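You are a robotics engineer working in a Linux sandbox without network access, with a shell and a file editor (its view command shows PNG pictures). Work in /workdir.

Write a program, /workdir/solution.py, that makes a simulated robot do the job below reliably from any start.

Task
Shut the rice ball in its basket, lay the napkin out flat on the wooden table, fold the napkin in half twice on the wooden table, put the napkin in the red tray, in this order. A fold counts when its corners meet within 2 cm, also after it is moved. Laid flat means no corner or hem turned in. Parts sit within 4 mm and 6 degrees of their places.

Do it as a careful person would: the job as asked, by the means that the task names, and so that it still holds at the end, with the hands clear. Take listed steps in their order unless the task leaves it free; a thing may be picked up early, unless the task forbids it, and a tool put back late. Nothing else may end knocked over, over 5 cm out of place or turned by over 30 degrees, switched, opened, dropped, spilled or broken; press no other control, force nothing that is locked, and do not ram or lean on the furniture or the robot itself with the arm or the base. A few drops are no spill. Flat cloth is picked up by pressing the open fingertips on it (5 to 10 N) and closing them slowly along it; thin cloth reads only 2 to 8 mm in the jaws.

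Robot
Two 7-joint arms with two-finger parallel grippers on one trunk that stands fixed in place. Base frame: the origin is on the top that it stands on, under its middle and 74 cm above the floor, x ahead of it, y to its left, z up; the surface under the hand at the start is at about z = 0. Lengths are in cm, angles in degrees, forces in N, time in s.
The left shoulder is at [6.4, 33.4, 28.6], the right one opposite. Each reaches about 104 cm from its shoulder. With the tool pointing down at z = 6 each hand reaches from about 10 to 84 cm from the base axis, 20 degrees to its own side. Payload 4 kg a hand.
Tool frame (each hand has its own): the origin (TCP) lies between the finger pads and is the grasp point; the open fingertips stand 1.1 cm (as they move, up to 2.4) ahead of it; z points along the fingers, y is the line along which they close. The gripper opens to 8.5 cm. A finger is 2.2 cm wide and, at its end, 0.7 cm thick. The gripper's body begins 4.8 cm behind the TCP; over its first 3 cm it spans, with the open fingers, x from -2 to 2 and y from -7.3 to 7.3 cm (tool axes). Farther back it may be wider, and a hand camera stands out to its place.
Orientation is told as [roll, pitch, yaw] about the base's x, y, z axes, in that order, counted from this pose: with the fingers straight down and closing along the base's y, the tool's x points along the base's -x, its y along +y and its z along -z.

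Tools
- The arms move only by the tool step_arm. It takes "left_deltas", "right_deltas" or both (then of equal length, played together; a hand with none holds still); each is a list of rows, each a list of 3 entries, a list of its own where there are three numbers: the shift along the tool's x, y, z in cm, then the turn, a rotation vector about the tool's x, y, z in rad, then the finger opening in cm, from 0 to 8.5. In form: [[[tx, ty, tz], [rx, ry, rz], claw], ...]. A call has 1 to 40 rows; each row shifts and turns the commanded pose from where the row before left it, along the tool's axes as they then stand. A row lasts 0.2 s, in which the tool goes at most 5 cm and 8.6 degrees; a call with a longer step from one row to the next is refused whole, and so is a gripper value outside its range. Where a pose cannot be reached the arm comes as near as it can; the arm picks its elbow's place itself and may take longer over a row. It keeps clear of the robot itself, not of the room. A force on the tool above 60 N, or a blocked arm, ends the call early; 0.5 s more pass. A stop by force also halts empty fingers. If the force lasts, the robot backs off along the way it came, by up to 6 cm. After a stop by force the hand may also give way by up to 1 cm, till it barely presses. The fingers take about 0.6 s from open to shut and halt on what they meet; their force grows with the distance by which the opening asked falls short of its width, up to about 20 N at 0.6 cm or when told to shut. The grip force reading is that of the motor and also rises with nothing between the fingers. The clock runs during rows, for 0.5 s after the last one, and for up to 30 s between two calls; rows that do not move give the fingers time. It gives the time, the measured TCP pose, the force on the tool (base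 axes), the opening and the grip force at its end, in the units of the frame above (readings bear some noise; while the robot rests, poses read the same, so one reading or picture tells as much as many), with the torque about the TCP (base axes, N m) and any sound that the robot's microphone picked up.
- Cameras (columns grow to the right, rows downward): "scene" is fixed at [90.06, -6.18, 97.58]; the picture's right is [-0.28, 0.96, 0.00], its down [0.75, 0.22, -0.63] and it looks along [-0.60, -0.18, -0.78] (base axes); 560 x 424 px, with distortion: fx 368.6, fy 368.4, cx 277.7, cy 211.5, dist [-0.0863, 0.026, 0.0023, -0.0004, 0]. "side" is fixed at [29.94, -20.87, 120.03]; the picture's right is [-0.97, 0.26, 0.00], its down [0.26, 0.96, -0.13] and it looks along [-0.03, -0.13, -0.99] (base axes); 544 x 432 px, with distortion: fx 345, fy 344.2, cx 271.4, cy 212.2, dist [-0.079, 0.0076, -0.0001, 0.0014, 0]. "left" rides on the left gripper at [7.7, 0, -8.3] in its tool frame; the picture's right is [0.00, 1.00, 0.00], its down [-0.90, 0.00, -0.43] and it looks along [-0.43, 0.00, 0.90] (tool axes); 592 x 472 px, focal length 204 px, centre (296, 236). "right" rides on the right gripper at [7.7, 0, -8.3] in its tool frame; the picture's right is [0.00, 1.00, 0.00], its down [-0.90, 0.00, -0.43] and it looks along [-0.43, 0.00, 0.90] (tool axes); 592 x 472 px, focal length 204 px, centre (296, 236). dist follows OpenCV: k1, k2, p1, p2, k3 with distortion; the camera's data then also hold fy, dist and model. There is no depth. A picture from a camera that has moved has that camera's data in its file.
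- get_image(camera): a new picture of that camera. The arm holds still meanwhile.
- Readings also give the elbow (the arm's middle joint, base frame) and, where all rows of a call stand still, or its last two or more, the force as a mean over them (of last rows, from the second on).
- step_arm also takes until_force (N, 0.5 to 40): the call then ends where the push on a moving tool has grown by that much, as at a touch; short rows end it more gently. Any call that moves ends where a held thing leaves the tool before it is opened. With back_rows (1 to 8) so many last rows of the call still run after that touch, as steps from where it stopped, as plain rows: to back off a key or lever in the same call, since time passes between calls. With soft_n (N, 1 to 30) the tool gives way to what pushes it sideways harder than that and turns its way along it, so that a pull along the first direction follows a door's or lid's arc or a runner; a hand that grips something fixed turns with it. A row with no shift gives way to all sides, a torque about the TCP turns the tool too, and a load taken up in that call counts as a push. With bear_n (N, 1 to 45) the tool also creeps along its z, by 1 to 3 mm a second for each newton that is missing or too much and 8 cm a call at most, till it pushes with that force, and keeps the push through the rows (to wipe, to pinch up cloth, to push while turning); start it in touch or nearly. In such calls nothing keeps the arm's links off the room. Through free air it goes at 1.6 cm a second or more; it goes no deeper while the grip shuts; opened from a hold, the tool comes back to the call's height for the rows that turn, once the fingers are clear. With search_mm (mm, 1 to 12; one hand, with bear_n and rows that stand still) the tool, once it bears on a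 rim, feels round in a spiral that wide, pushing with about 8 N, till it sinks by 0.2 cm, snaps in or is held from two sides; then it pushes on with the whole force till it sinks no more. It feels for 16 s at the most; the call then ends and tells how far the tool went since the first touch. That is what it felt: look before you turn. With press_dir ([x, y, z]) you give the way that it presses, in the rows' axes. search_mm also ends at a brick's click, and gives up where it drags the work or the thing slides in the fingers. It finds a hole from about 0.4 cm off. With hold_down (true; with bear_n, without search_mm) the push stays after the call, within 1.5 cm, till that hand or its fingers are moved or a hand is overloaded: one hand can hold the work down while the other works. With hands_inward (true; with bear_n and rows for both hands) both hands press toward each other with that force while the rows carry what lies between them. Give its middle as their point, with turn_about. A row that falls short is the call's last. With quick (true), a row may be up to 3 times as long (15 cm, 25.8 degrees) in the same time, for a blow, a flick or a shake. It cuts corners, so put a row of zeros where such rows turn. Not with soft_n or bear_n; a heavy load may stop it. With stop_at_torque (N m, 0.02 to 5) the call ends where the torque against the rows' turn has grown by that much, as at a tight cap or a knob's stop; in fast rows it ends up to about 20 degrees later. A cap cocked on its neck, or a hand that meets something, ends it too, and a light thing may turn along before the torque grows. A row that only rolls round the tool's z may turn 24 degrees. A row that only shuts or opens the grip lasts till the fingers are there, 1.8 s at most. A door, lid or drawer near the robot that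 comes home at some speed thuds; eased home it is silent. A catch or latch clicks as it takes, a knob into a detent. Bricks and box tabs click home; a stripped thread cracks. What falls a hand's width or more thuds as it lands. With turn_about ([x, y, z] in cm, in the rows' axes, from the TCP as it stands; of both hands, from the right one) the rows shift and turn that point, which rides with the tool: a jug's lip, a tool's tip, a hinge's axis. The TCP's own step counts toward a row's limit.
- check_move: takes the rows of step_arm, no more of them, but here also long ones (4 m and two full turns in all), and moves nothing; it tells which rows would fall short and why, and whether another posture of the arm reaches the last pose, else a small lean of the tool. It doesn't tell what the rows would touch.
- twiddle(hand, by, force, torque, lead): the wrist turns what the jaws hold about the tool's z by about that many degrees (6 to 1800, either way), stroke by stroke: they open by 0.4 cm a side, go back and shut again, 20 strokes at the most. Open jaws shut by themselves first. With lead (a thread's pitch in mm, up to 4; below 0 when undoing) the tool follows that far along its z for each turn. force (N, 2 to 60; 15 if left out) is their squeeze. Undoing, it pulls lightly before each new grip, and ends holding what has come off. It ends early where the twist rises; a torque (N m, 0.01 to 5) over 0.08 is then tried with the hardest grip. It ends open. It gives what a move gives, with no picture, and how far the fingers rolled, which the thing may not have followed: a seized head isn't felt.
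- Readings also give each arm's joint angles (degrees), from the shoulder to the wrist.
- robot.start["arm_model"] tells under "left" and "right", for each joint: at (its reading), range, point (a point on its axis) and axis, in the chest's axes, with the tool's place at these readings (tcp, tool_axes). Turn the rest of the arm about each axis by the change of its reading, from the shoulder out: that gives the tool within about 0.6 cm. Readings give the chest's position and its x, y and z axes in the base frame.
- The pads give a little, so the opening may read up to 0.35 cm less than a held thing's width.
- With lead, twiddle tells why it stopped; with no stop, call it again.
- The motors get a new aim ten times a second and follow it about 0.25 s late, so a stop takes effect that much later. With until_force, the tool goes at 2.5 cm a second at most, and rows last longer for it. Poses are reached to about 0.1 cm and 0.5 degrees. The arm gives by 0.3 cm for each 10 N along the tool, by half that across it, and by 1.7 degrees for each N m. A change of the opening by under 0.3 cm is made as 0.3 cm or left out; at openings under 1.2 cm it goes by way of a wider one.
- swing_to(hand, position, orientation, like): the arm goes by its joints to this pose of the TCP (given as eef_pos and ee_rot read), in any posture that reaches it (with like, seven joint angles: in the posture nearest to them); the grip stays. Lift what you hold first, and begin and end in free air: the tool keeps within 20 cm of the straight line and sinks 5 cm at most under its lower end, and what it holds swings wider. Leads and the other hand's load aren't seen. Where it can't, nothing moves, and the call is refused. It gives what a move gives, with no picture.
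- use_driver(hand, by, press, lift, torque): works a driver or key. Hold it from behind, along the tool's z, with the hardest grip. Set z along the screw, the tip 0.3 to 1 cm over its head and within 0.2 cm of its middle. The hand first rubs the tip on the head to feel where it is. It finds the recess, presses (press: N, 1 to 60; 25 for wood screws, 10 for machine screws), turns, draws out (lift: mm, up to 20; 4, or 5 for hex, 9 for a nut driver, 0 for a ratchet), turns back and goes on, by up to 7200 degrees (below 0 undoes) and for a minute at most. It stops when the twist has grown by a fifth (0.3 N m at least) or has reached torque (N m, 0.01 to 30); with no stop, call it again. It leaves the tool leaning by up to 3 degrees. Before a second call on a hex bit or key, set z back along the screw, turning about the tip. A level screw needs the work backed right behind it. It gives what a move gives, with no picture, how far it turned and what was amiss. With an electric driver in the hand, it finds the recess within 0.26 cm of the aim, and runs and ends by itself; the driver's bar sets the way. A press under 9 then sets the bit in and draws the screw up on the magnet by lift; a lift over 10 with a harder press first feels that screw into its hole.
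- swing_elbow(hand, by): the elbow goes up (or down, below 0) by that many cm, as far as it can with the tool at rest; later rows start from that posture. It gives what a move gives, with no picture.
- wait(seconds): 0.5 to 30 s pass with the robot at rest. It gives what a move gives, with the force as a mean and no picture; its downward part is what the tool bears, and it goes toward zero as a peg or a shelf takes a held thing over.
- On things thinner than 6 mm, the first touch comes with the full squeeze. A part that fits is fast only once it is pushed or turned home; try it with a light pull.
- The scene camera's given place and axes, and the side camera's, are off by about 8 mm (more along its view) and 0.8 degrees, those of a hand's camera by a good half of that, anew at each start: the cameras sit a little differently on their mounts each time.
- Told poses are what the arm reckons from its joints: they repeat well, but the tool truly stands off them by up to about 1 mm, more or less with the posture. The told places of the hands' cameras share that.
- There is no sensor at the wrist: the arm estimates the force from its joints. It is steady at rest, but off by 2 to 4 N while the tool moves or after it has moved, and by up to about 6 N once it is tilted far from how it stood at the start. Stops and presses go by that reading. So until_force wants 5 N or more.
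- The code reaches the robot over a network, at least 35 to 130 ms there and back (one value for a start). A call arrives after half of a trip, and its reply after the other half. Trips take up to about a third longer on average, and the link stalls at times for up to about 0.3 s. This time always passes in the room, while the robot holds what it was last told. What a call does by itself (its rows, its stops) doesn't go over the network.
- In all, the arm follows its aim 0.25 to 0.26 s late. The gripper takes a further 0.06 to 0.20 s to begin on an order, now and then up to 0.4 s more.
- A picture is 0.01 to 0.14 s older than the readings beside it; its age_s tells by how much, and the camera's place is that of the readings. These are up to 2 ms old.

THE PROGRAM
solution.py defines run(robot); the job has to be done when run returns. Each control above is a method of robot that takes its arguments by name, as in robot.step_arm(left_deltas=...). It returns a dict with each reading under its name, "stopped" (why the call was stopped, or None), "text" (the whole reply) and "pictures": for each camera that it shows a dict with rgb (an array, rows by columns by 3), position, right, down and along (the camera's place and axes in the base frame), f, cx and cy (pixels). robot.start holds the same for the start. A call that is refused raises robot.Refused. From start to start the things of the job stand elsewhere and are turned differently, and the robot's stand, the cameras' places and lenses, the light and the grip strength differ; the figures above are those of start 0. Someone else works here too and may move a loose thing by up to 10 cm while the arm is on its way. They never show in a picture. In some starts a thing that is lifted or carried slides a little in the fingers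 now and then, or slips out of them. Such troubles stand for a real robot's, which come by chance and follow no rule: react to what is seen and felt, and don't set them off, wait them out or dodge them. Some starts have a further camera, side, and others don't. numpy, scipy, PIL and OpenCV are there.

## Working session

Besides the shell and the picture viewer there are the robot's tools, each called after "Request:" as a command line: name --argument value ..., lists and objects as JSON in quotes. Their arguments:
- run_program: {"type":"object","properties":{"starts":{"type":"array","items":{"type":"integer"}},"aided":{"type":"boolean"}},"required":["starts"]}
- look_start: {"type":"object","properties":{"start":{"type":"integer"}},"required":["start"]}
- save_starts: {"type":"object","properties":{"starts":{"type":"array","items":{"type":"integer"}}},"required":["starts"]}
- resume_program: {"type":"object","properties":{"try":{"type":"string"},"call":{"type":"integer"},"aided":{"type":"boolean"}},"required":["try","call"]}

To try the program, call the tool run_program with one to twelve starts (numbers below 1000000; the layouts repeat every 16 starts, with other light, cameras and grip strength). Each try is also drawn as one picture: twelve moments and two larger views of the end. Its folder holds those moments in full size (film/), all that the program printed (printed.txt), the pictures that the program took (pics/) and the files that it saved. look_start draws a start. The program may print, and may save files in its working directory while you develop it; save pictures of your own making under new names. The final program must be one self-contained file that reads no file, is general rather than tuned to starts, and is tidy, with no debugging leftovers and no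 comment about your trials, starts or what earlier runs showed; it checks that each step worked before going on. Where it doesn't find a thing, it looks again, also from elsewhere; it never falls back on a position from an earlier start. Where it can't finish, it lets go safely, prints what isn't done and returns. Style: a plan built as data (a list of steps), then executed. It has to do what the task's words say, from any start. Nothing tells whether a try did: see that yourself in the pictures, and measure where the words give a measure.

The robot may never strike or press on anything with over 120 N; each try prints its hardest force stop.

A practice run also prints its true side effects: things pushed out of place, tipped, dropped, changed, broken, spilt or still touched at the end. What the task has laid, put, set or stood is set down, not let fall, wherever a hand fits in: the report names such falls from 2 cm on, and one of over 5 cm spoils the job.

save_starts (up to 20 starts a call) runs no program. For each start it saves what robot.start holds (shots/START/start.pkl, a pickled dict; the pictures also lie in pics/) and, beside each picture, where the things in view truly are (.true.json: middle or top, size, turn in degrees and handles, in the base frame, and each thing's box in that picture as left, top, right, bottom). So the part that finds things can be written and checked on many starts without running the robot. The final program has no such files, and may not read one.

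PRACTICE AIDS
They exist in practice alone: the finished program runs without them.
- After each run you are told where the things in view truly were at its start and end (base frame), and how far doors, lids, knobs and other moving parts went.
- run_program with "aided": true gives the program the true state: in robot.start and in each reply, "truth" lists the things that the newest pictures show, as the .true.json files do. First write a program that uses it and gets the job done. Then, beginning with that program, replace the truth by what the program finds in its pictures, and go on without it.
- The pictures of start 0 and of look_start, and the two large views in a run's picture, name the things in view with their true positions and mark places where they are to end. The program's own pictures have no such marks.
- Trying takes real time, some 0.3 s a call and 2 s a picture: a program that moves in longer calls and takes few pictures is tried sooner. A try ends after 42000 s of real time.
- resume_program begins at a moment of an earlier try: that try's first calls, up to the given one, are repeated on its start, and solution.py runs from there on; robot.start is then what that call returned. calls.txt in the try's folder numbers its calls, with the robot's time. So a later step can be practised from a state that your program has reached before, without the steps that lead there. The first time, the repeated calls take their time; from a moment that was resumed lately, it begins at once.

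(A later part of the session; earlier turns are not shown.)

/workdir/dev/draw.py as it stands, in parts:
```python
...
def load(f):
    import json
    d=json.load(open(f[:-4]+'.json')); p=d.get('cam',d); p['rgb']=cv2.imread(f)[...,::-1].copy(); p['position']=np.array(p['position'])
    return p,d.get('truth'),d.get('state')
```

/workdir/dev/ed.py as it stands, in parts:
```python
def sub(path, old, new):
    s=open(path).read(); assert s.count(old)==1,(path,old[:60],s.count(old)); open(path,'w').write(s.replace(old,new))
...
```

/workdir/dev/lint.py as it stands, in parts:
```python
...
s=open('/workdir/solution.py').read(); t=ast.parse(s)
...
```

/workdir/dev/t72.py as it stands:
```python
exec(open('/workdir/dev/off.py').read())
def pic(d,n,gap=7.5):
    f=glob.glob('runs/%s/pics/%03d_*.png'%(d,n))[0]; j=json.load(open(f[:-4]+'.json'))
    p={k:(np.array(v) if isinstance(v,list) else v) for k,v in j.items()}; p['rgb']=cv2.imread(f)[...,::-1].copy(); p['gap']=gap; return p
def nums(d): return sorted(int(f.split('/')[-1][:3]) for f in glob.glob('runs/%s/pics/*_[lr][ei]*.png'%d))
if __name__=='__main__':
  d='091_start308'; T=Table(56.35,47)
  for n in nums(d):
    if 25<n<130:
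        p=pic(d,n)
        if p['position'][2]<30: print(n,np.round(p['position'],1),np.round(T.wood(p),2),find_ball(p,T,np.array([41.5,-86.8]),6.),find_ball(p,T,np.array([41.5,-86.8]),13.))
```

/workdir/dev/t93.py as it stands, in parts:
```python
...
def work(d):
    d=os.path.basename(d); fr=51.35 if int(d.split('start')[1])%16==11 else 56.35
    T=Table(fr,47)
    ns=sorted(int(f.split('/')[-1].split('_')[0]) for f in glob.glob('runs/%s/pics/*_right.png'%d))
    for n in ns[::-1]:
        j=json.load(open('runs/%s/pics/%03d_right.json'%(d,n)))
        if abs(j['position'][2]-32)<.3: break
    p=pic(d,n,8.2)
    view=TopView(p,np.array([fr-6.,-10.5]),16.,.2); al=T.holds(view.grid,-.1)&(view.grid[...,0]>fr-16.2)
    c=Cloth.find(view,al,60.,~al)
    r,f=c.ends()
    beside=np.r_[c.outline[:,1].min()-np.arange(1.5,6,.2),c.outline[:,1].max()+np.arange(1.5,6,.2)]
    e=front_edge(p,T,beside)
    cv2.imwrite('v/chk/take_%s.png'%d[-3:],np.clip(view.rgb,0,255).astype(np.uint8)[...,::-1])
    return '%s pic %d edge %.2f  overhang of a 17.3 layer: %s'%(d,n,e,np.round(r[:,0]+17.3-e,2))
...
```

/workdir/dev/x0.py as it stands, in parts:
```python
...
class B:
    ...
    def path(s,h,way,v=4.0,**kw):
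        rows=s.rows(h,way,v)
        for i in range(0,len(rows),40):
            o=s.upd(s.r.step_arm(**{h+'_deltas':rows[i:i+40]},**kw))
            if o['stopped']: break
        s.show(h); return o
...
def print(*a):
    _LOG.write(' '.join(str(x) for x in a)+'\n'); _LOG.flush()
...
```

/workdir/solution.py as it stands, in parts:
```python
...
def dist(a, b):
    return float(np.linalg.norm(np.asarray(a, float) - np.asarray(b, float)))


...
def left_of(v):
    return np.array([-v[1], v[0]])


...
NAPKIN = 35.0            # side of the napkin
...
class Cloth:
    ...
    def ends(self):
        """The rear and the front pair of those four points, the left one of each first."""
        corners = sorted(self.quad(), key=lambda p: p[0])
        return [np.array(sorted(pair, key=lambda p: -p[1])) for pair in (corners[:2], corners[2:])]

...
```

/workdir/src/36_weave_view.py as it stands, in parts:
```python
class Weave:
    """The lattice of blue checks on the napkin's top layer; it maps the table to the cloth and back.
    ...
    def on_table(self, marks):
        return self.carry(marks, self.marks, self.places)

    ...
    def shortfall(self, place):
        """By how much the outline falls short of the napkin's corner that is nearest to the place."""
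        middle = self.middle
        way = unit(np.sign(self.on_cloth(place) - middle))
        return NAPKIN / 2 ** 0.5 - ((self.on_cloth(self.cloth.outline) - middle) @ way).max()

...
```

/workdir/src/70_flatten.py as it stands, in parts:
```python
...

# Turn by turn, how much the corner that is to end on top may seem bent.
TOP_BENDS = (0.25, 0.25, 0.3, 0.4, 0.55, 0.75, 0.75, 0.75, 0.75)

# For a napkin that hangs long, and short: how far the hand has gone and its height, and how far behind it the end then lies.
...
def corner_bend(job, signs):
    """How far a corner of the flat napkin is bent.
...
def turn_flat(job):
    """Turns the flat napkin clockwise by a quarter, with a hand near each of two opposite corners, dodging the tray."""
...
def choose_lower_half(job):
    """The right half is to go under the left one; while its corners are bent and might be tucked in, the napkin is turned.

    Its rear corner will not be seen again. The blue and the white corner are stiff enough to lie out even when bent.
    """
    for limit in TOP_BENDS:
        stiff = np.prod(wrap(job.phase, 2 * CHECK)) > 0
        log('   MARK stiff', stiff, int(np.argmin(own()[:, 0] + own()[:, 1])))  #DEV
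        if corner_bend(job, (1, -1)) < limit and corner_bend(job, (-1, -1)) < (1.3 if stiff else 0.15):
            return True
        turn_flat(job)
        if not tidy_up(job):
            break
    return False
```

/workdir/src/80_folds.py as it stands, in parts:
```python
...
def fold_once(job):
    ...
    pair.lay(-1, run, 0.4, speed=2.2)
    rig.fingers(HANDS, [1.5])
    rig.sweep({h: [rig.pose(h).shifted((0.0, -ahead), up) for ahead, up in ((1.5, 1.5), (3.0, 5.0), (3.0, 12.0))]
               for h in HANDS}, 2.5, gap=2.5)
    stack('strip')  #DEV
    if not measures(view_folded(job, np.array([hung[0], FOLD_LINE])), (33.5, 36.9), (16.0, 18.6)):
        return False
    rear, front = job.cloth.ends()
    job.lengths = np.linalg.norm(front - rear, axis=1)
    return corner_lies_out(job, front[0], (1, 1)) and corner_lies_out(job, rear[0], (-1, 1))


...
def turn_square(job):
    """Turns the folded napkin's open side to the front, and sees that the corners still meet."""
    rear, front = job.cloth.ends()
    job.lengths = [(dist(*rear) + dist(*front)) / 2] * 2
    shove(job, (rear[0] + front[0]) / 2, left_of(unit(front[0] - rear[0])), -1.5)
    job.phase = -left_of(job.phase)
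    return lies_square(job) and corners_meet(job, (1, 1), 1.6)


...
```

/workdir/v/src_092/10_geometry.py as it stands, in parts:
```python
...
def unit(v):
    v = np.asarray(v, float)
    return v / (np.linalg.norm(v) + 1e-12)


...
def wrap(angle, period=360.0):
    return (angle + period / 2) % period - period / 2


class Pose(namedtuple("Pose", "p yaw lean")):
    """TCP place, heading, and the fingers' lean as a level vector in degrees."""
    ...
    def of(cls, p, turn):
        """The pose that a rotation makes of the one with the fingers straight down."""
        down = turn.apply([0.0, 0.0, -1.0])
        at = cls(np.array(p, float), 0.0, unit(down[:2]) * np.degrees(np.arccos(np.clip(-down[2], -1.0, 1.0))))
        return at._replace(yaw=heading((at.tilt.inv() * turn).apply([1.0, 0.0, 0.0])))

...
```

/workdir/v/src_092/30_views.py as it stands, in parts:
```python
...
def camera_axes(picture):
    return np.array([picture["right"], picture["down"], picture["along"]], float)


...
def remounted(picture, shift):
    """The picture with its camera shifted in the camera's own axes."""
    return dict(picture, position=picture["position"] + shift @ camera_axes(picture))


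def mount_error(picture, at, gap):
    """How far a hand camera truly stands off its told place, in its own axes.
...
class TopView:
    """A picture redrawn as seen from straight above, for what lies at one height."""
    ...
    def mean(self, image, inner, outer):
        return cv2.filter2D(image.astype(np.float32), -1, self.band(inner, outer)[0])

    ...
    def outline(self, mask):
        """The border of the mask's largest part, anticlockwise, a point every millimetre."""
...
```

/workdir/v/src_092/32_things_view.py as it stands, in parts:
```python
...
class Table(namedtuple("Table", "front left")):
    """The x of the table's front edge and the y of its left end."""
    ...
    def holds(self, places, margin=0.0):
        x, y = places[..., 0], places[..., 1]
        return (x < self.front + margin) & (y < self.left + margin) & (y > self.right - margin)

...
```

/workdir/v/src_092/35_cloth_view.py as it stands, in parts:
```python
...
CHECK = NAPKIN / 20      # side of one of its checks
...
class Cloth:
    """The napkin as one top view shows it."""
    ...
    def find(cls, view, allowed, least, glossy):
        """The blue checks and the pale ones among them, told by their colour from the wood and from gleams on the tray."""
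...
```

```bash
cd /workdir; cat dev/t88.py; cat dev/t89.py; ls runs/094_start376; cat dev/final.sh
```

```text
import numpy as np
from itertools import combinations
D={336:([42.6,-52.2],[42.7,-52.1],[[44.2,14.8,0.8],[44.5,14.7,0.6],[44.2,15.1,0.5],[44.3,13.6,1.0]]),
337:([45.5,-45.8],[45.4,-45.8],[[48.4,15.8,0.5],[48.6,15.9,0.7],[48.2,16.7,0.6],[48.3,15.1,0.6]]),
338:([43.6,-55.7],[43.7,-55.7],[[41.5,4.3,0.7],[41.1,2.5,0.7],[42.2,4.0,0.6],[41.7,3.6,0.9]]),
339:([45.6,-49.7],[45.5,-49.7],[[45.7,12.1,0.6],[45.8,13.3,0.5],[45.6,13.3,0.9],[45.4,11.8,0.5]]),
340:([45.3,-48.1],[45.2,-48.1],[[46.3,7.2,0.6],[46.2,6.5,1.3],[46.4,7.4,1.1],[46.4,6.6,0.5]]),
341:([44.8,-50.5],[44.8,-50.5],[[44.4,6.4,0.6],[45.0,7.1,1.2],[45.0,6.7,1.1],[44.5,6.7,0.5]]),
342:([46.7,-57.4],[46.7,-57.6],[[42.9,7.5,0.9],[42.4,7.9,0.5],[42.5,7.5,0.5],[42.6,7.2,1.3]]),
343:([47.1,-50.3],[47.2,-50.4],[[43.1,12.6,0.5],[42.7,11.2,0.5],[42.2,11.8,0.5],[43.1,12.0,0.5]]),
344:([49.8,-42.1],[49.8,-42.1],[[47.5,7.2,0.8],[47.5,6.3,0.6],[47.7,6.4,0.5],[47.5,6.9,1.0]]),
345:([48.0,-50.2],[47.9,-50.3],[[46.0,14.2,0.5],[45.5,14.3,0.8],[45.7,14.3,0.7],[46.0,14.4,0.5]]),
346:([47.3,-53.6],[47.3,-53.7],[[48.1,8.4,1.1],[47.7,9.2,1.2],[47.7,9.4,0.7],[47.6,9.1,0.5]]),
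347:([43.1,-51.6],[43.0,-51.6],[[41.0,0.9,0.5],[41.3,0.9,0.5],[40.9,1.0,0.8],[40.3,0.9,1.3]])}
for s,(b,l,c) in D.items():
    print(s,'lid off %.2f'%np.linalg.norm(np.subtract(b,l)),'corners %.2f'%max(np.linalg.norm(np.subtract(p,q)) for p,q in combinations(c,2)))
exec(open('/workdir/dev/t72.py').read().split("if __name__")[0])
from multiprocessing import Pool
def work(s):
    d='093_start%d'%s; T=Table(51.35 if s==347 else 56.35,47)
    for n in nums(d)[::-1]:
        p=pic(d,n,2.0)
        if abs(p['position'][2]-46)>1.5 or p['position'][1]>3: continue
        view=TopView(p,(T.front-20.5,-7.),26.,.1); al=T.holds(view.grid,-.1)&(view.grid[...,1]<14.3)&(np.linalg.norm(view.grid-(6.4,-33.4),axis=-1)>7)
        c=Cloth.find(view,al,60.,~al)
        if c and c.area>0.8*35**2:
            w=Weave(c); b=abs(w.on_cloth(c.outline)-w.middle); h=b[b.min(1)<15].max(1)
            cv2.imwrite('v/chk/flat%d.png'%s,np.clip(view.rgb,0,255).astype(np.uint8)[...,::-1])
            return s,n,round(c.area/35**2,3),len(w.marks),np.round([w.shortfall(q) for q in c.quad()],1).tolist(),round(17.5-h.min(),1)
if __name__=='__main__':
    for r in Pool(4).map(work,range(336,348)): print(*r)
calls.txt
film
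film.png
pics
printed.txt
solution.py
#!/bin/bash
cd /workdir; cat src/*.py | grep -v '#DEV$' > solution.py; python3 -m py_compile solution.py; grep -nE "DEV|[^.]log\(|TRUTH" solution.py; python3 dev/lint.py; wc -l solution.py; awk 'length>130' solution.py | wc -l
```

```bash
cd /workdir; cat > dev/t94.py <<'EOF'
"""transitions of lay_out in aided logs"""
import re,glob,numpy as np,collections
rows=[]
for f in sorted(glob.glob('runs/0[789]*/log.txt')):
    if int(f[5:8])<78: continue
    area=None; acts=set(); first=None; folded=False; D=None; g=None; prev=None
    for l in open(f):
        if 'HEMS' in l and '[] ' not in l[-5:]: acts.add('again')
        if l.startswith('   Q '): acts.add('unt')
        if l.startswith('   D '): D=l.strip()
        if 'PINCH' in l and g is None: g=l.split()[1]
        m=re.search(r'FLAT\? area ([\d.]+)',l)
        if m:
            last=float(m[1]); first=first or last
        m=re.match(r'STEP (\w+) (\w+)',l)
        if m:
            if m[1]=='lay_out' and first:
                a='unt' if 'unt' in acts else 'again' if 'again' in acts and g else 'turn'
                rows.append((f[5:-8],a,area,first,last,m[2],folded,D,g,prev)); area=last; prev=a
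            elif m[1]=='fold_once': folded=True; area=-1; prev='fold'
            acts=set(); first=None; D=None; g=None
for a,lo,hi in (('again',.6,.7),('again',.7,.8),('again',.8,.9),('again',.9,1.1),('unt',None,None),('unt',-2,0),('unt',0,.3),('unt',.3,.45),('unt',.45,.6),('unt',.6,1.1)):
    r=[x for x in rows if x[1]==a and ((x[2] is None) if lo is None else x[2] is not None and lo<=x[2]<hi)]
    if r: print(a,lo,hi,len(r),'<.6: %.2f  .6-.8: %.2f  >.8: %.2f  ok: %.2f'%(np.mean([x[4]<.6 for x in r]),np.mean([.6<=x[4]<.8 for x in r]),np.mean([x[4]>=.8 for x in r]),np.mean([x[5]=='True' for x in r])))
u=[x for x in rows if x[1]=='unt' and x[8] and x[2] is not None]
for lo,hi in ((0.05,.26),(.26,.45),(.45,.7),(.7,2)):
    r=[x for x in u if lo<=float(x[8].strip('[]').split(',')[0])<hi]
    print('gap',lo,hi,len(r),'>.6: %.2f'%np.mean([x[4]>.6 for x in r]),'no third corner %.2f'%np.mean([x[7]=='D []' for x in r]),'never got there %.2f'%np.mean([x[7] is None for x in r]))
EOF
python3 dev/t94.py; ls runs/094_start376/pics | awk -F_ '$1>3740' | grep png | sort -n | tr '\n' ' '
```

```text
again 0.6 0.7 3 <.6: 0.00  .6-.8: 0.67  >.8: 0.33  ok: 0.33
again 0.7 0.8 14 <.6: 0.00  .6-.8: 0.36  >.8: 0.64  ok: 0.43
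again 0.8 0.9 37 <.6: 0.00  .6-.8: 0.05  >.8: 0.95  ok: 0.30
again 0.9 1.1 71 <.6: 0.00  .6-.8: 0.00  >.8: 1.00  ok: 0.37
unt None None 58 <.6: 0.19  .6-.8: 0.12  >.8: 0.69  ok: 0.38
unt -2 0 41 <.6: 0.68  .6-.8: 0.02  >.8: 0.29  ok: 0.17
unt 0 0.3 41 <.6: 0.68  .6-.8: 0.02  >.8: 0.29  ok: 0.12
unt 0.3 0.45 13 <.6: 0.15  .6-.8: 0.46  >.8: 0.38  ok: 0.08
unt 0.45 0.6 10 <.6: 0.20  .6-.8: 0.10  >.8: 0.70  ok: 0.50
unt 0.6 1.1 10 <.6: 0.00  .6-.8: 0.30  >.8: 0.70  ok: 0.30
gap 0.05 0.26 55 >.6: 0.65 no third corner 0.16 never got there 0.18
gap 0.26 0.45 26 >.6: 0.38 no third corner 0.19 never got there 0.31
gap 0.45 0.7 18 >.6: 0.28 no third corner 0.11 never got there 0.44
gap 0.7 2 8 >.6: 0.50 no third corner 0.25 never got there 0.12
3742_right.png 3749_right.png 3761_left.png 3762_right.png 3767_right.png 3769_right.png 3771_right.png 3778_right.png 3780_right.png 3782_right.png 3784_right.png 3792_right.png 3795_left.png 3805_left.png 3807_right.png 3826_right.png 3828_right.png 3830_right.png 3833_left.png 3843_left.png 
```

```bash
cd /workdir; python3 - <<'EOF'
import cv2,numpy as np
ims=[]
for n in (3769,3771,3782,3784,3828,3830):
    im=cv2.imread('runs/094_start376/pics/%d_right.png'%n); c=im[236-90:236+110,296-100:296+100]
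    ims.append(cv2.resize(c,None,fx=2.6,fy=2.6,interpolation=cv2.INTER_CUBIC))
cv2.imwrite('v/m.png',np.vstack([np.hstack(ims[0::2]),np.hstack(ims[1::2])]))
EOF
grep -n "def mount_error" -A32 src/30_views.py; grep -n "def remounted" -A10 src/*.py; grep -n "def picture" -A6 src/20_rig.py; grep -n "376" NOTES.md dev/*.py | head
```

```text
29:def mount_error(picture, at, gap):
30-    """How far a hand camera truly stands off its told place, in its own axes.
31-
32-    It is read from the dark shapes of the wide open fingertips in front of bare wood.
33-    """
34-    left, top = int(picture["cx"]) - 120, int(picture["cy"]) + 10
35-    light = cv2.resize(picture["rgb"][top:top + 70, left:left + 240].mean(-1), None, fx=4, fy=4,
36-                       interpolation=cv2.INTER_CUBIC)
37-    parts = cv2.connectedComponents((light < 0.7 * np.median(light[:, 320:640])).astype(np.uint8))[1]
38-    columns, rows = [], []
39-    for foot, inner in ((parts[-1, :300], np.max), (parts[-1, -300:], np.min)):
40-        if not foot.any():
41-            return None
42-        down, across = np.nonzero(parts == np.bincount(foot[foot > 0]).argmax())
43-        columns.append((inner(across) / 4 + left - picture["cx"]) / picture["f"])
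44-        rows.append((down.min() / 4 + top - picture["cy"]) / picture["f"])
45-    if not 0.55 < columns[1] - columns[0] < 0.85 or abs(rows[1] - rows[0]) > 0.015:
46-        return None
47-    far, near = (at.p + FINGERTIP_EDGES @ at.axes.T - picture["position"]) @ camera_axes(picture).T
48-    ahead = far[2] - gap / (columns[1] - columns[0])
49-    return np.array([far[0] - np.mean(columns) * (far[2] - ahead), near[1] - np.mean(rows) * (near[2] - ahead), ahead])
50-
51-
52-def behind_gripper(picture, pixels):
53-    """Whether the hand's own fingers or body cover these pixels of its camera."""
54-    out = abs(pixels[..., 0] - picture["cx"]) / picture["f"] - picture["gap"] / 24.6
55-    down = (pixels[..., 1] - picture["cy"]) / picture["f"] - 0.05 - 0.007 * picture["gap"]
56-    return (down > 0.35) | ((down > 0.0) & (out > -0.05 - 0.2 * down) & (out < 0.18 + 1.5 * down))
57-
58-
59-def sample(image, pixels):
60-    pixels = np.asarray(pixels, np.float32)
61-    flat = pixels.reshape(-1, pixels.shape[-2], 2) if pixels.ndim > 2 else pixels.reshape(1, -1, 2)
src/30_views.py:24:def remounted(picture, shift):
src/30_views.py-25-    """The picture with its camera shifted in the camera's own axes."""
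src/30_views.py-26-    return dict(picture, position=picture["position"] + shift @ camera_axes(picture))
src/30_views.py-27-
src/30_views.py-28-
src/30_views.py-29-def mount_error(picture, at, gap):
src/30_views.py-30-    """How far a hand camera truly stands off its told place, in its own axes.
src/30_views.py-31-
src/30_views.py-32-    It is read from the dark shapes of the wide open fingertips in front of bare wood.
src/30_views.py-33-    """
src/30_views.py-34-    left, top = int(picture["cx"]) - 120, int(picture["cy"]) + 10
99:    def picture(self, camera):
100-        picture = self.robot.get_image(camera=camera)["pictures"][camera]
101-        if camera not in HANDS: return picture  #DEV
102-        return dict(remounted(picture, self.mounts[camera]), gap=self.gap(camera))
103-
104-    def wait(self, seconds):
105-        self.state = self.robot.wait(seconds=seconds)
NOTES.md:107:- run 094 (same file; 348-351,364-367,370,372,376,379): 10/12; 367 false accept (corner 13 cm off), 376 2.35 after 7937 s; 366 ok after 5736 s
dev/t92.py:3:for d,n in (('094_start376',270),):
```

View /workdir/v/m.png

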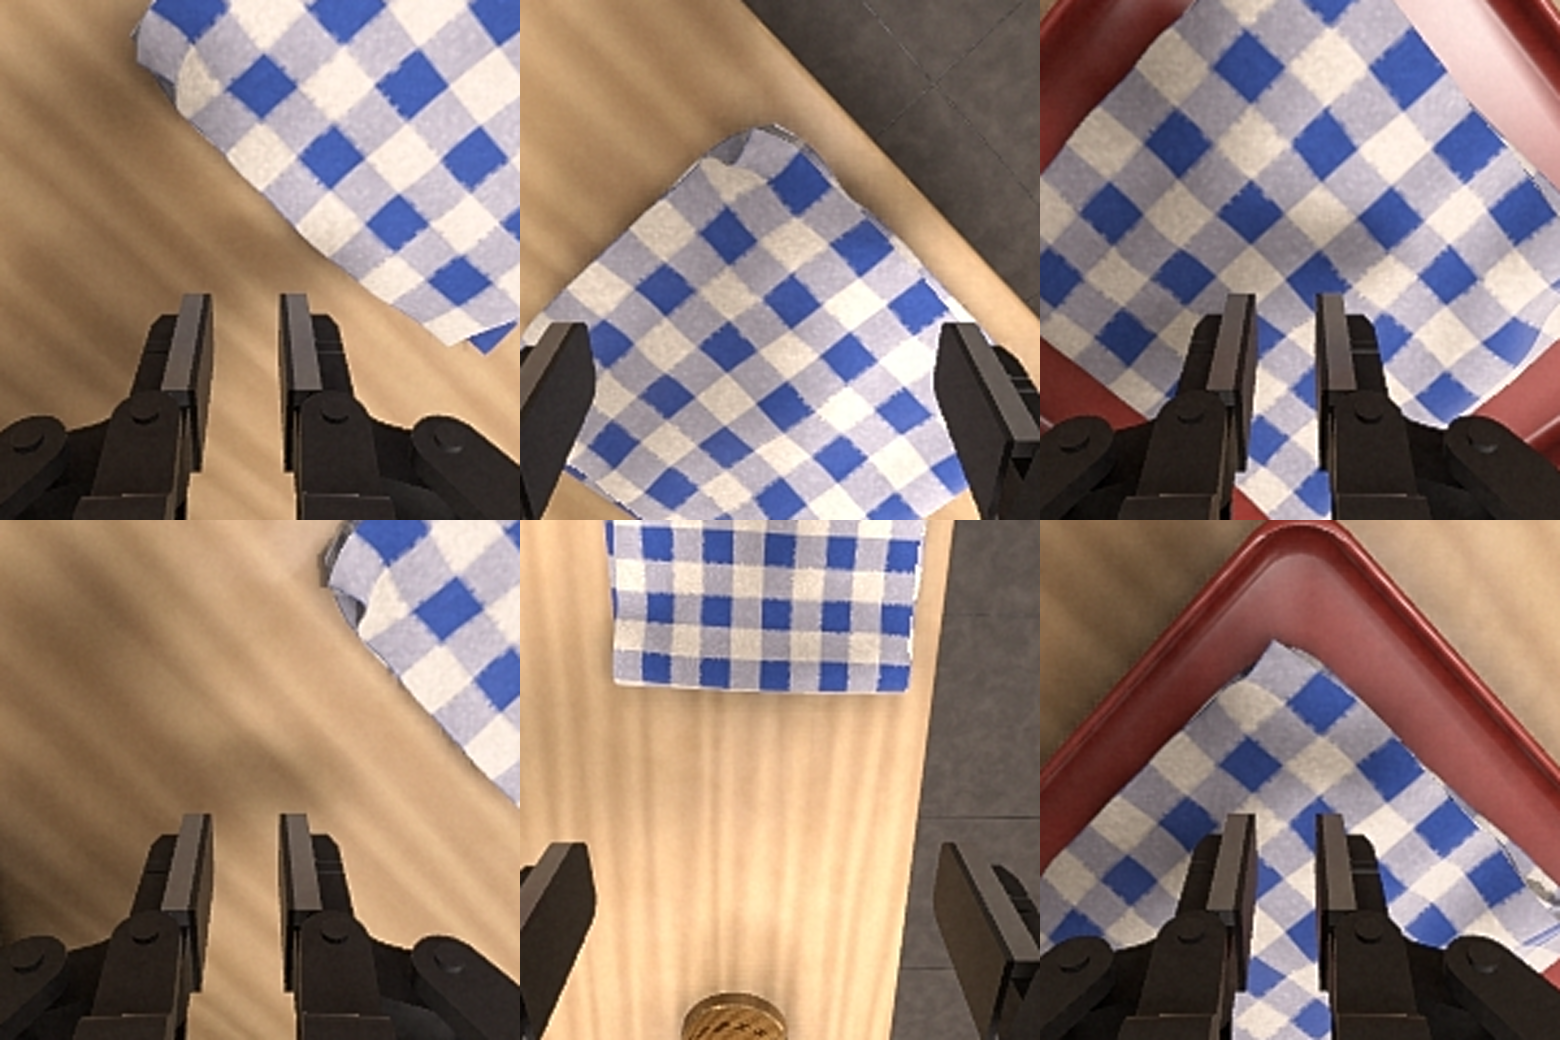

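```bash
cd /workdir; cat > dev/t95.py <<'EOF'
"""replays corner_bend on the pictures of an unaided try"""
exec(open('/workdir/dev/t72.py').read().split("if __name__")[0])
from multiprocessing import Pool
def mounts(d):
    out=[]
    for f in sorted(glob.glob('runs/%s/pics/0[01]?_right.png'%d)):
        n=int(f.split('/')[-1][:3]); p=pic(d,n,8.5)
        if n==0 or p['position'][2]>31: continue
        a=np.radians(25.5); C=np.array([[0,1,0],[-np.cos(a),0,-np.sin(a)],[-np.sin(a),0,np.cos(a)]])
        R=camera_axes(p).T@C; at=Pose.of(p['position']-R@np.array([7.7,0,-8.3]),Rotation.from_matrix(R))
        e=mount_error(p,at,8.52)
        if e is not None: out.append(e)
    return np.mean(out[-2:],0)
def work(d):
    m=mounts(d); T=Table(56.35,47); out=[d+' '+str(np.round(m,2))]
    ns=sorted(int(f.split('/')[-1].split('_')[0]) for f in glob.glob('runs/%s/pics/*_right.png'%d))
    hs=[json.load(open('runs/%s/pics/%03d_right.json'%(d,n)))['position'][2] for n in ns]
    def cl(n,c,half,least):
        p=remounted(pic(d,n,2.0),m); view=TopView(p,c,half,.1); al=T.holds(view.grid,-.1)&(view.grid[...,1]<14.3)&(np.linalg.norm(view.grid-(6.4,-33.4),axis=-1)>7)
        return p,Cloth.find(view,al,least,~al)
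    top=None; line=''; since=0
    for i,(n,h) in enumerate(zip(ns,hs)):
        if abs(h-46)<1: top=n; since+=1; k=0; w=None
        elif abs(h-29)<.8 and abs(hs[i+1]-18)<.8 and top:
            if w is None:
                w=Weave(cl(top,(35.85,-7.),26.,60.)[1])
                line+=' |%d'%top
            signs=((1,-1),(-1,-1))[k]; k+=1; o=unit(signs); tip=w.on_table(w.middle+np.multiply(signs,17.5)); s=[]
            for q in (n,ns[i+1]):
                p,c=cl(q,tip,9.,12.); s.append(((c.outline@o).max(),(tip-p['position'][:2])@o/p['position'][2]))
            r,sl=np.subtract(*s); stiff=np.prod(wrap(w.middle,2*CHECK))>0
            line+=' %s%s %.2f/%.2f'%('S' if stiff else 's','FR'[k-1],r/sl,w.shortfall(tip)-.3)
        elif abs(h-32)<.5 and line: out.append(line+' FOLD'); line=''
        elif h<21 and abs(h-18)>.8 and line: out.append(line+' h%.0f'%h); line=''
    return '\n'.join(out)
if __name__=='__main__':
    print('\n'.join(Pool(2).map(work,sys.argv[1:],1)))
EOF
time python3 dev/t95.py 094_start366 094_start376 094_start367 093_start339 093_start344 093_start338
```

```text
094_start366 [ 0.01  2.15 -1.38]
 |391 SF 5.57/0.81 h21
 |523 sF 4.03/-0.23 sR 4.93/0.76 |554 SF 4.11/0.32 |582 sF 4.73/-0.16 |611 SF 4.43/0.44 |649 sF 3.94/-0.22 sR 4.37/0.55 |689 SF 5.78/0.91 h21
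 |1028 sF 4.43/-0.12 sR 4.18/1.24 |1068 SF 3.98/0.22 |1094 sF 4.45/-0.24 sR 4.29/0.41 |1124 SF 4.96/0.96 |1161 sF 4.18/-0.10 sR 4.44/0.94 |1200 SF 3.75/0.18 SR 4.34/-0.06 h13
 |1369 sF 4.00/-0.21 sR 4.51/0.77 |1397 SF 5.77/-0.16 |1425 sF 4.18/0.00 sR 5.56/-0.26 |1457 SF 4.73/0.84 |1486 sF 4.02/-0.21 sR 4.48/0.76 |1518 SF 5.74/-0.17 |1546 sF 4.14/0.03 sR 5.39/-0.18 |1578 SF 4.71/0.83 |1605 sF 3.97/-0.24 sR 4.50/0.72 h21
 |1666 sF 4.06/-0.07 sR 5.81/0.33 |1696 SF 4.85/0.79 |1723 sF 5.10/-0.29 |1746 SF 6.11/0.29 |1774 sF 4.14/0.01 sR 5.67/0.45 |1806 SF 4.79/0.77 |1833 sF 4.69/-0.18 sR 4.57/0.73 |1866 SF 6.11/0.35 |1893 sF 4.22/0.02 sR 5.77/0.50 h21
 |1947 sF 4.28/-0.07 sR 5.56/0.66 |1975 SF 4.86/0.77 |2002 sF 3.74/-0.13 sR 4.59/0.72 |2034 SF 5.94/0.76 |2062 sF 4.08/-0.06 sR 5.44/0.62 |2094 SF 4.87/0.77 |2121 sF 3.78/-0.07 sR 4.54/0.76 |2153 SF 5.82/0.72 |2180 sF 4.11/-0.08 sR 5.41/0.62 h21
 |2234 sF 4.15/-0.09 sR 5.26/0.65 |2263 SF 4.90/0.79 |2291 sF 4.13/-0.17 sR 4.64/0.69 |2323 SF 5.46/0.77 |2350 sF 4.20/0.00 sR 4.93/0.61 |2382 SF 4.82/0.79 |2411 sF 3.89/-0.13 sR 4.61/0.70 |2443 SF 5.37/0.75 |2470 sF 4.11/-0.04 sR 4.97/0.66 h21
 |2529 sF 4.55/-0.17 sR 5.35/0.01 |2559 SF 5.65/0.06 |2586 sF 4.22/-0.05 sR 5.57/0.04 |2618 SF 5.81/0.24 |2646 sF 3.58/-0.25 sR 4.96/-0.06 |2678 SF 5.89/0.12 |2705 sF 4.25/-0.02 sR 5.52/0.18 |2737 SF 5.36/0.13 SR 4.04/0.11 h13
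094_start376 [ 0.36  2.36 -3.57]
 |234 SF 3.97/0.01 SR 4.10/-0.23 h13
 |1418 sF 4.88/-0.30 |1439 SF 5.25/0.45 |1466 sF 4.27/-0.16 sR 4.53/1.17 |1499 SF 5.09/0.61 |1535 sF 4.69/-0.25 |1557 SF 5.26/0.44 |1593 sF 4.16/-0.19 sR 5.13/1.04 |1624 SF 4.88/0.57 SR 4.07/-0.20 h13
 |1765 SF 4.73/0.80 |1794 sF 5.52/0.40 |1820 SF 5.39/0.41 |1848 sF 4.08/-0.15 sR 4.93/0.41 |1881 SF 4.60/0.72 |1909 sF 5.26/0.30 |1937 SF 5.29/0.41 |1964 sF 4.04/-0.15 sR 5.14/0.25 |1997 SF 4.69/0.78 |2035 sF 5.34/0.13 |2061 SF 5.14/0.34 |2089 sF 4.05/-0.12 sR 5.00/0.32 |2121 SF 4.80/0.82 |2149 sF 5.46/0.23 |2177 SF 5.19/0.32 SR 5.21/0.21 h13
 |2471 SF 6.21/1.10 |2506 sF 4.47/0.30 |2532 SF 4.02/1.24 |2584 sF 5.38/-0.25 |2619 SF 4.98/0.53 |2644 sF 4.74/0.38 sR 5.12/0.46 |2677 SF 4.06/1.30 |2713 sF 4.95/-0.31 sR 4.17/1.28 |2752 SF 4.91/0.52 SR 6.23/-0.48 h21
 |2876 SF 5.42/0.58 |2894 sF 4.09/-0.20 sR 5.17/0.58 |2927 SF 5.04/0.71 |2955 sF 4.88/0.23 |2982 SF 5.21/0.46 |3009 sF 4.17/-0.15 sR 5.18/0.51 |3041 SF 5.07/0.68 SR 4.05/-0.26 h13
 |3218 SF 4.61/0.40 |3245 sF 4.82/0.42 |3273 SF 5.14/0.41 |3300 sF 4.59/-0.32 sR 5.14/0.38 |3332 SF 4.70/0.68 |3358 sF 4.84/0.43 sR 4.65/0.66 |3390 SF 5.20/0.40 SR 4.79/0.39 h13
 |3628 sF 4.94/0.44 |3649 SF 5.19/0.50 |3676 sF 5.13/-0.38 |3704 SF 4.23/0.23 SR 5.16/-0.44 h13
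094_start367 [-0.31  2.39 -1.64]
 |191 sF 4.18/-0.07 sR 4.05/-0.08 h13
 |392 SF 6.49/0.05 |414 sF 5.65/0.01 |443 SF 5.78/0.06 |473 sF 5.09/0.09 |501 SF 6.65/0.09 |529 sF 5.72/-0.01 |557 SF 5.69/0.02 |586 sF 5.10/0.04 sR 5.39/-0.11 |619 SF 6.43/0.03 h21
 |669 SF 6.47/0.17 |691 sF 5.25/-0.34 |721 SF 5.93/0.24 |750 sF 5.07/-0.08 |773 SF 6.73/0.20 |802 sF 5.21/-0.38 sR 6.28/0.01 |835 SF 5.86/0.20 |863 sF 5.20/-0.09 |886 SF 6.61/0.18 h21
 |948 SF 5.52/-0.00 |969 sF 4.54/0.02 sR 5.66/0.05 |1002 SF 4.48/0.08 SR 4.32/0.06 h13
 |1200 SF 4.25/-0.18 SR 4.69/-0.15 h13
093_start339 [ 0.5   1.92 -3.07]
 |156 sF 4.98/-0.21 |187 SF 5.95/-0.15 |218 sF 3.97/-0.29 sR 5.44/-0.37 |252 SF 6.54/-0.01 |282 sF 4.45/-0.20 sR 6.47/-0.11 |316 SF 5.61/-0.23 |346 sF 3.94/-0.26 sR 5.48/-0.38 |380 SF 6.60/0.03 |410 sF 4.41/-0.24 sR 6.66/-0.06 h21
 |481 sF 4.04/-0.24 sR 6.25/0.94 |522 SF 4.62/-0.03 |550 sF 4.38/-0.18 sR 4.02/0.05 h13
093_start344 [ 0.01  1.76 -2.55]
 |262 SF 5.67/0.61 |290 sF 4.97/0.51 |319 SF 4.28/0.22 SR 5.46/0.53 |363 sF 3.98/-0.20 sR 4.10/0.18 |395 SF 5.57/0.59 |423 sF 5.52/0.46 |448 SF 4.41/0.20 SR 5.33/0.44 |482 sF 4.08/-0.21 sR 4.78/0.37 |515 SF 5.68/0.57 h21
 |573 SF 5.68/0.60 |598 sF 5.52/0.41 |622 SF 4.43/0.29 SR 5.30/0.36 |655 sF 4.00/-0.15 sR 4.46/0.41 |688 SF 5.57/0.56 |716 sF 5.45/0.36 |743 SF 4.38/0.23 SR 5.23/0.34 h13
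093_start338 [ 0.22  2.26 -2.47]
 |156 sF 4.62/-0.20 |188 SF 4.14/0.21 SR 4.19/-0.14 h13
 |403 sF 4.84/-0.30 |430 SF 3.87/0.48 |454 sF 4.69/-0.08 sR 3.78/0.56 |497 SF 4.20/0.15 SR 4.32/-0.02 h13
 |691 SF 4.06/-0.13 SR 4.73/-0.14 h13
 |930 sF 4.46/-0.30 sR 4.50/1.13 |970 SF 4.05/0.26 |997 sF 4.61/-0.20 |1024 SF 4.68/0.82 |1053 sF 4.32/-0.28 sR 4.59/0.76 |1095 SF 3.99/0.28 SR 4.23/-0.33 h13
 |1264 SF 4.27/0.18 SR 5.72/-0.36 h13
real	0m24.159s
user	0m40.426s
sys	0m2.045s
```

```bash
cd /workdir; cp -r src v/src_094; python3 - <<'EOF'
import sys; sys.path.insert(0,'dev')
from ed import sub
sub('src/70_flatten.py','''# Turn by turn, how much the corner that is to end on top may seem bent.
TOP_BENDS = (0.25, 0.25, 0.3, 0.4, 0.55, 0.75, 0.75, 0.75, 0.75)
''','''# How much the corner that is to end on top may seem bent: at the first turns of the napkin, and in the end.
TOP_BENDS, LAST_BEND = (0.25, 0.25, 0.3, 0.4, 0.55), 0.75
''')
sub('src/70_flatten.py','''    for limit in TOP_BENDS:
        stiff = np.prod(wrap(job.phase, 2 * CHECK)) > 0
        log('   MARK stiff', stiff, int(np.argmin(own()[:, 0] + own()[:, 1])))  #DEV
        if corner_bend(job, (1, -1)) < limit and corner_bend(job, (-1, -1)) < (1.3 if stiff else 0.15):
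            return True
        turn_flat(job)
''','''    most, soft_bends = LAST_BEND + np.clip(0.05 * (job.layings - 6), 0.0, 0.15), []
    for limit in TOP_BENDS + (most,) * 4:
        stiff, bend = np.prod(wrap(job.phase, 2 * CHECK)) > 0, corner_bend(job, (1, -1))
        log('   MARK stiff', stiff, int(np.argmin(own()[:, 0] + own()[:, 1])))  #DEV
        if bend < limit and corner_bend(job, (-1, -1)) < (1.3 if stiff else 0.15):
            return True
        if stiff:
            soft_bends.append(bend)
        if len(soft_bends) > 1 and min(soft_bends) > most + 0.15:
            break
        turn_flat(job)
''')
sub('src/80_folds.py','''    job.lengths = np.linalg.norm(front - rear, axis=1)
''','''    job.lengths = dist(rear[0], front[0]), max(dist(rear[1], front[1]), NAPKIN)
''')
sub('src/80_folds.py','''    """Turns the folded napkin's open side to the front, and sees that the corners still meet."""
    rear, front = job.cloth.ends()
    job.lengths = [(dist(*rear) + dist(*front)) / 2] * 2
''','''    """Turns the folded napkin's open side to the front, and sees that the corners still meet.

    Its length counts as little more than a layer's, so that a layer that lies far back will still reach into the jaws.
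    """
    rear, front = job.cloth.ends()
    job.lengths = [min((dist(*rear) + dist(*front)) / 2, NAPKIN / 2 + 0.5)] * 2
''')
EOF
for d in runs/09[02]_*; do grep -B12 'STEP check_folds True' $d/log.txt | grep SIDES | sed 's/.*\] \[/[/'; done | cut -c1-12 | tr '\n' ' '; echo; for d in runs/09[02]_*; do grep -E 'MARK side|STEP square_to_edge' $d/log.txt | sed 's/ *MARK side//; s/STEP.*/|/' | tr '\n' ' '; echo; done | cut -c1-150
dev/final.sh; python3 - <<'EOF'
import numpy as np, types, sys
sys.path.insert(0,'/workdir')
import solution as S
for bends,lay in (([2.0,.1,1.5,.1],1),([.8,.1,1.5,.1],1),([.8,.1,1.5,.1],12),([.1,.1,.1,.1],1),([np.inf]*4,1)):
    job=types.SimpleNamespace(layings=lay,phase=np.array([.875,.875]),k=0)
    S.corner_bend=lambda j,s: bends[(j.k+(s[0]<0))%4]
    def turn(j): j.k+=1; j.phase=-S.left_of(j.phase)
    S.turn_flat=turn; S.tidy_up=lambda j: True
    print(bends,lay,S.choose_lower_half(job),job.k)
EOF
diff v/final_093.py solution.py
```

```text
 [-3.8,0.3] -0.89  [-0.3,0.1] -0.31 |  [-0.1,-0.0] -0.93 
 [-4.3,0.5] -1.78  [-0.1,0.2] 0.59 |  [0.1,0.2] -0.47 
 [-4.5,0.2] -2.93  [-0.0,0.0] -0.87 |  [0.0,-0.0] -0.38 
 [-4.6,-0.3] -2.89  [-0.2,-0.0] -0.61 |  [-0.2,-0.0] 0.21 
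 [-4.6,0.2] -3.21  [-0.1,0.0] -0.05 |  [-0.0,-0.0] -0.30 
 [-3.7,-0.1] 1.16  [-0.2,0.2] 0.46 |  [0.1,0.2] -0.59 
 [-4.4,0.0] -1.81  [-0.1,0.1] -0.27 |  [-0.1,0.1] 0.31 
 [-4.4,1.9] 5.95  [-0.3,0.4] 0.22 |  [-0.2,0.3] 0.56 
 [-4.1,0.7] -1.02  [-0.1,0.1] 0.72 |  [-0.2,0.1] 1.24 
 [-3.9,0.6] 0.15  [-0.1,0.1] -0.17 |  [0.0,0.1] -1.32 
 [-4.7,2.5] 6.12  [-1.0,0.5] 1.56  [-0.2,0.1] 0.31 |  [-0.0,0.2] -0.30 

 [-4.4,0.0] -3.07  [-0.1,0.1] -0.01 |  [0.1,0.1] -0.23  [-4.5,0.1] -1.55  [-0.2,0.0] -0.59 |  [-0.2,0.0] 0.11 
 [-4.0,0.2] 0.46  [-0.1,0.0] 0.44 |  [0.1,0.1] -0.67  [-4.2,0.1] -2.38  [-0.3,0.1] 0.28 |  [-0.2,0.1] -0.34 
 [-4.3,0.1] -3.50  [-0.1,0.1] -0.13 |  [-0.1,0.0] 0.00  [-4.2,0.0] -4.55  [-0.4,-0.2] -0.49  [-0.1,-0.1] -0.03 |  [-0.1,-0.0] 0.19 
 [-4.2,-0.3] -3.09  [-0.1,0.0] -0.58 |  [-0.1,0.0] -0.86 
 [-4.1,0.8] -2.19  [-0.0,-0.1] -0.21 |  [0.0,-0.1] -0.23  [-3.9,0.6] -0.76  [-0.2,-0.3] -0.95 |  [-0.2,-0.3] -0.46 
 [-3.4,0.5] -1.21  [-0.2,0.1] 0.53 |  [-0.1,-0.0] -0.27 
 [-4.3,0.4] -0.30  [-0.2,-0.0] -0.80 |  [0.0,-0.1] -1.33  [-4.2,0.6] 0.37  [-0.1,-0.0] 0.09 |  [-0.2,-0.0] 0.34 
 [-4.2,0.5] -3.81  [-0.2,-0.2] -0.36 |  [-0.2,-0.1] -0.20 

unused []
2134 solution.py
0
[2.0, 0.1, 1.5, 0.1] 1 False 2
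[0.8, 0.1, 1.5, 0.1] 1 False 9
[0.8, 0.1, 1.5, 0.1] 12 True 8
[0.1, 0.1, 0.1, 0.1] 1 True 0
[inf, inf, inf, inf] 1 False 2
1349,1350c1349,1350
< # Turn by turn, how much the corner that is to end on top may seem bent.
< TOP_BENDS = (0.25, 0.25, 0.3, 0.4, 0.55, 0.75, 0.75, 0.75, 0.75)
---
> # How much the corner that is to end on top may seem bent: at the first turns of the napkin, and in the end.
> TOP_BENDS, LAST_BEND = (0.25, 0.25, 0.3, 0.4, 0.55), 0.75
1691,1693c1691,1694
<     for limit in TOP_BENDS:
<         stiff = np.prod(wrap(job.phase, 2 * CHECK)) > 0
<         if corner_bend(job, (1, -1)) < limit and corner_bend(job, (-1, -1)) < (1.3 if stiff else 0.15):
---
>     most, soft_bends = LAST_BEND + np.clip(0.05 * (job.layings - 6), 0.0, 0.15), []
>     for limit in TOP_BENDS + (most,) * 4:
>         stiff, bend = np.prod(wrap(job.phase, 2 * CHECK)) > 0, corner_bend(job, (1, -1))
>         if bend < limit and corner_bend(job, (-1, -1)) < (1.3 if stiff else 0.15):
1694a1696,1699
>         if stiff:
>             soft_bends.append(bend)
>         if len(soft_bends) > 1 and min(soft_bends) > most + 0.15:
>             break
1792c1797
<     job.lengths = np.linalg.norm(front - rear, axis=1)
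---
>     job.lengths = dist(rear[0], front[0]), max(dist(rear[1], front[1]), NAPKIN)
1981c1986,1989
<     """Turns the folded napkin's open side to the front, and sees that the corners still meet."""
---
>     """Turns the folded napkin's open side to the front, and sees that the corners still meet.
> 
>     Its length counts as little more than a layer's, so that a layer that lies far back will still reach into the jaws.
>     """
1983c1991
<     job.lengths = [(dist(*rear) + dist(*front)) / 2] * 2
---
>     job.lengths = [min((dist(*rear) + dist(*front)) / 2, NAPKIN / 2 + 0.5)] * 2
```

```bash
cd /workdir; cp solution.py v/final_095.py
```

```text
(no output)
```

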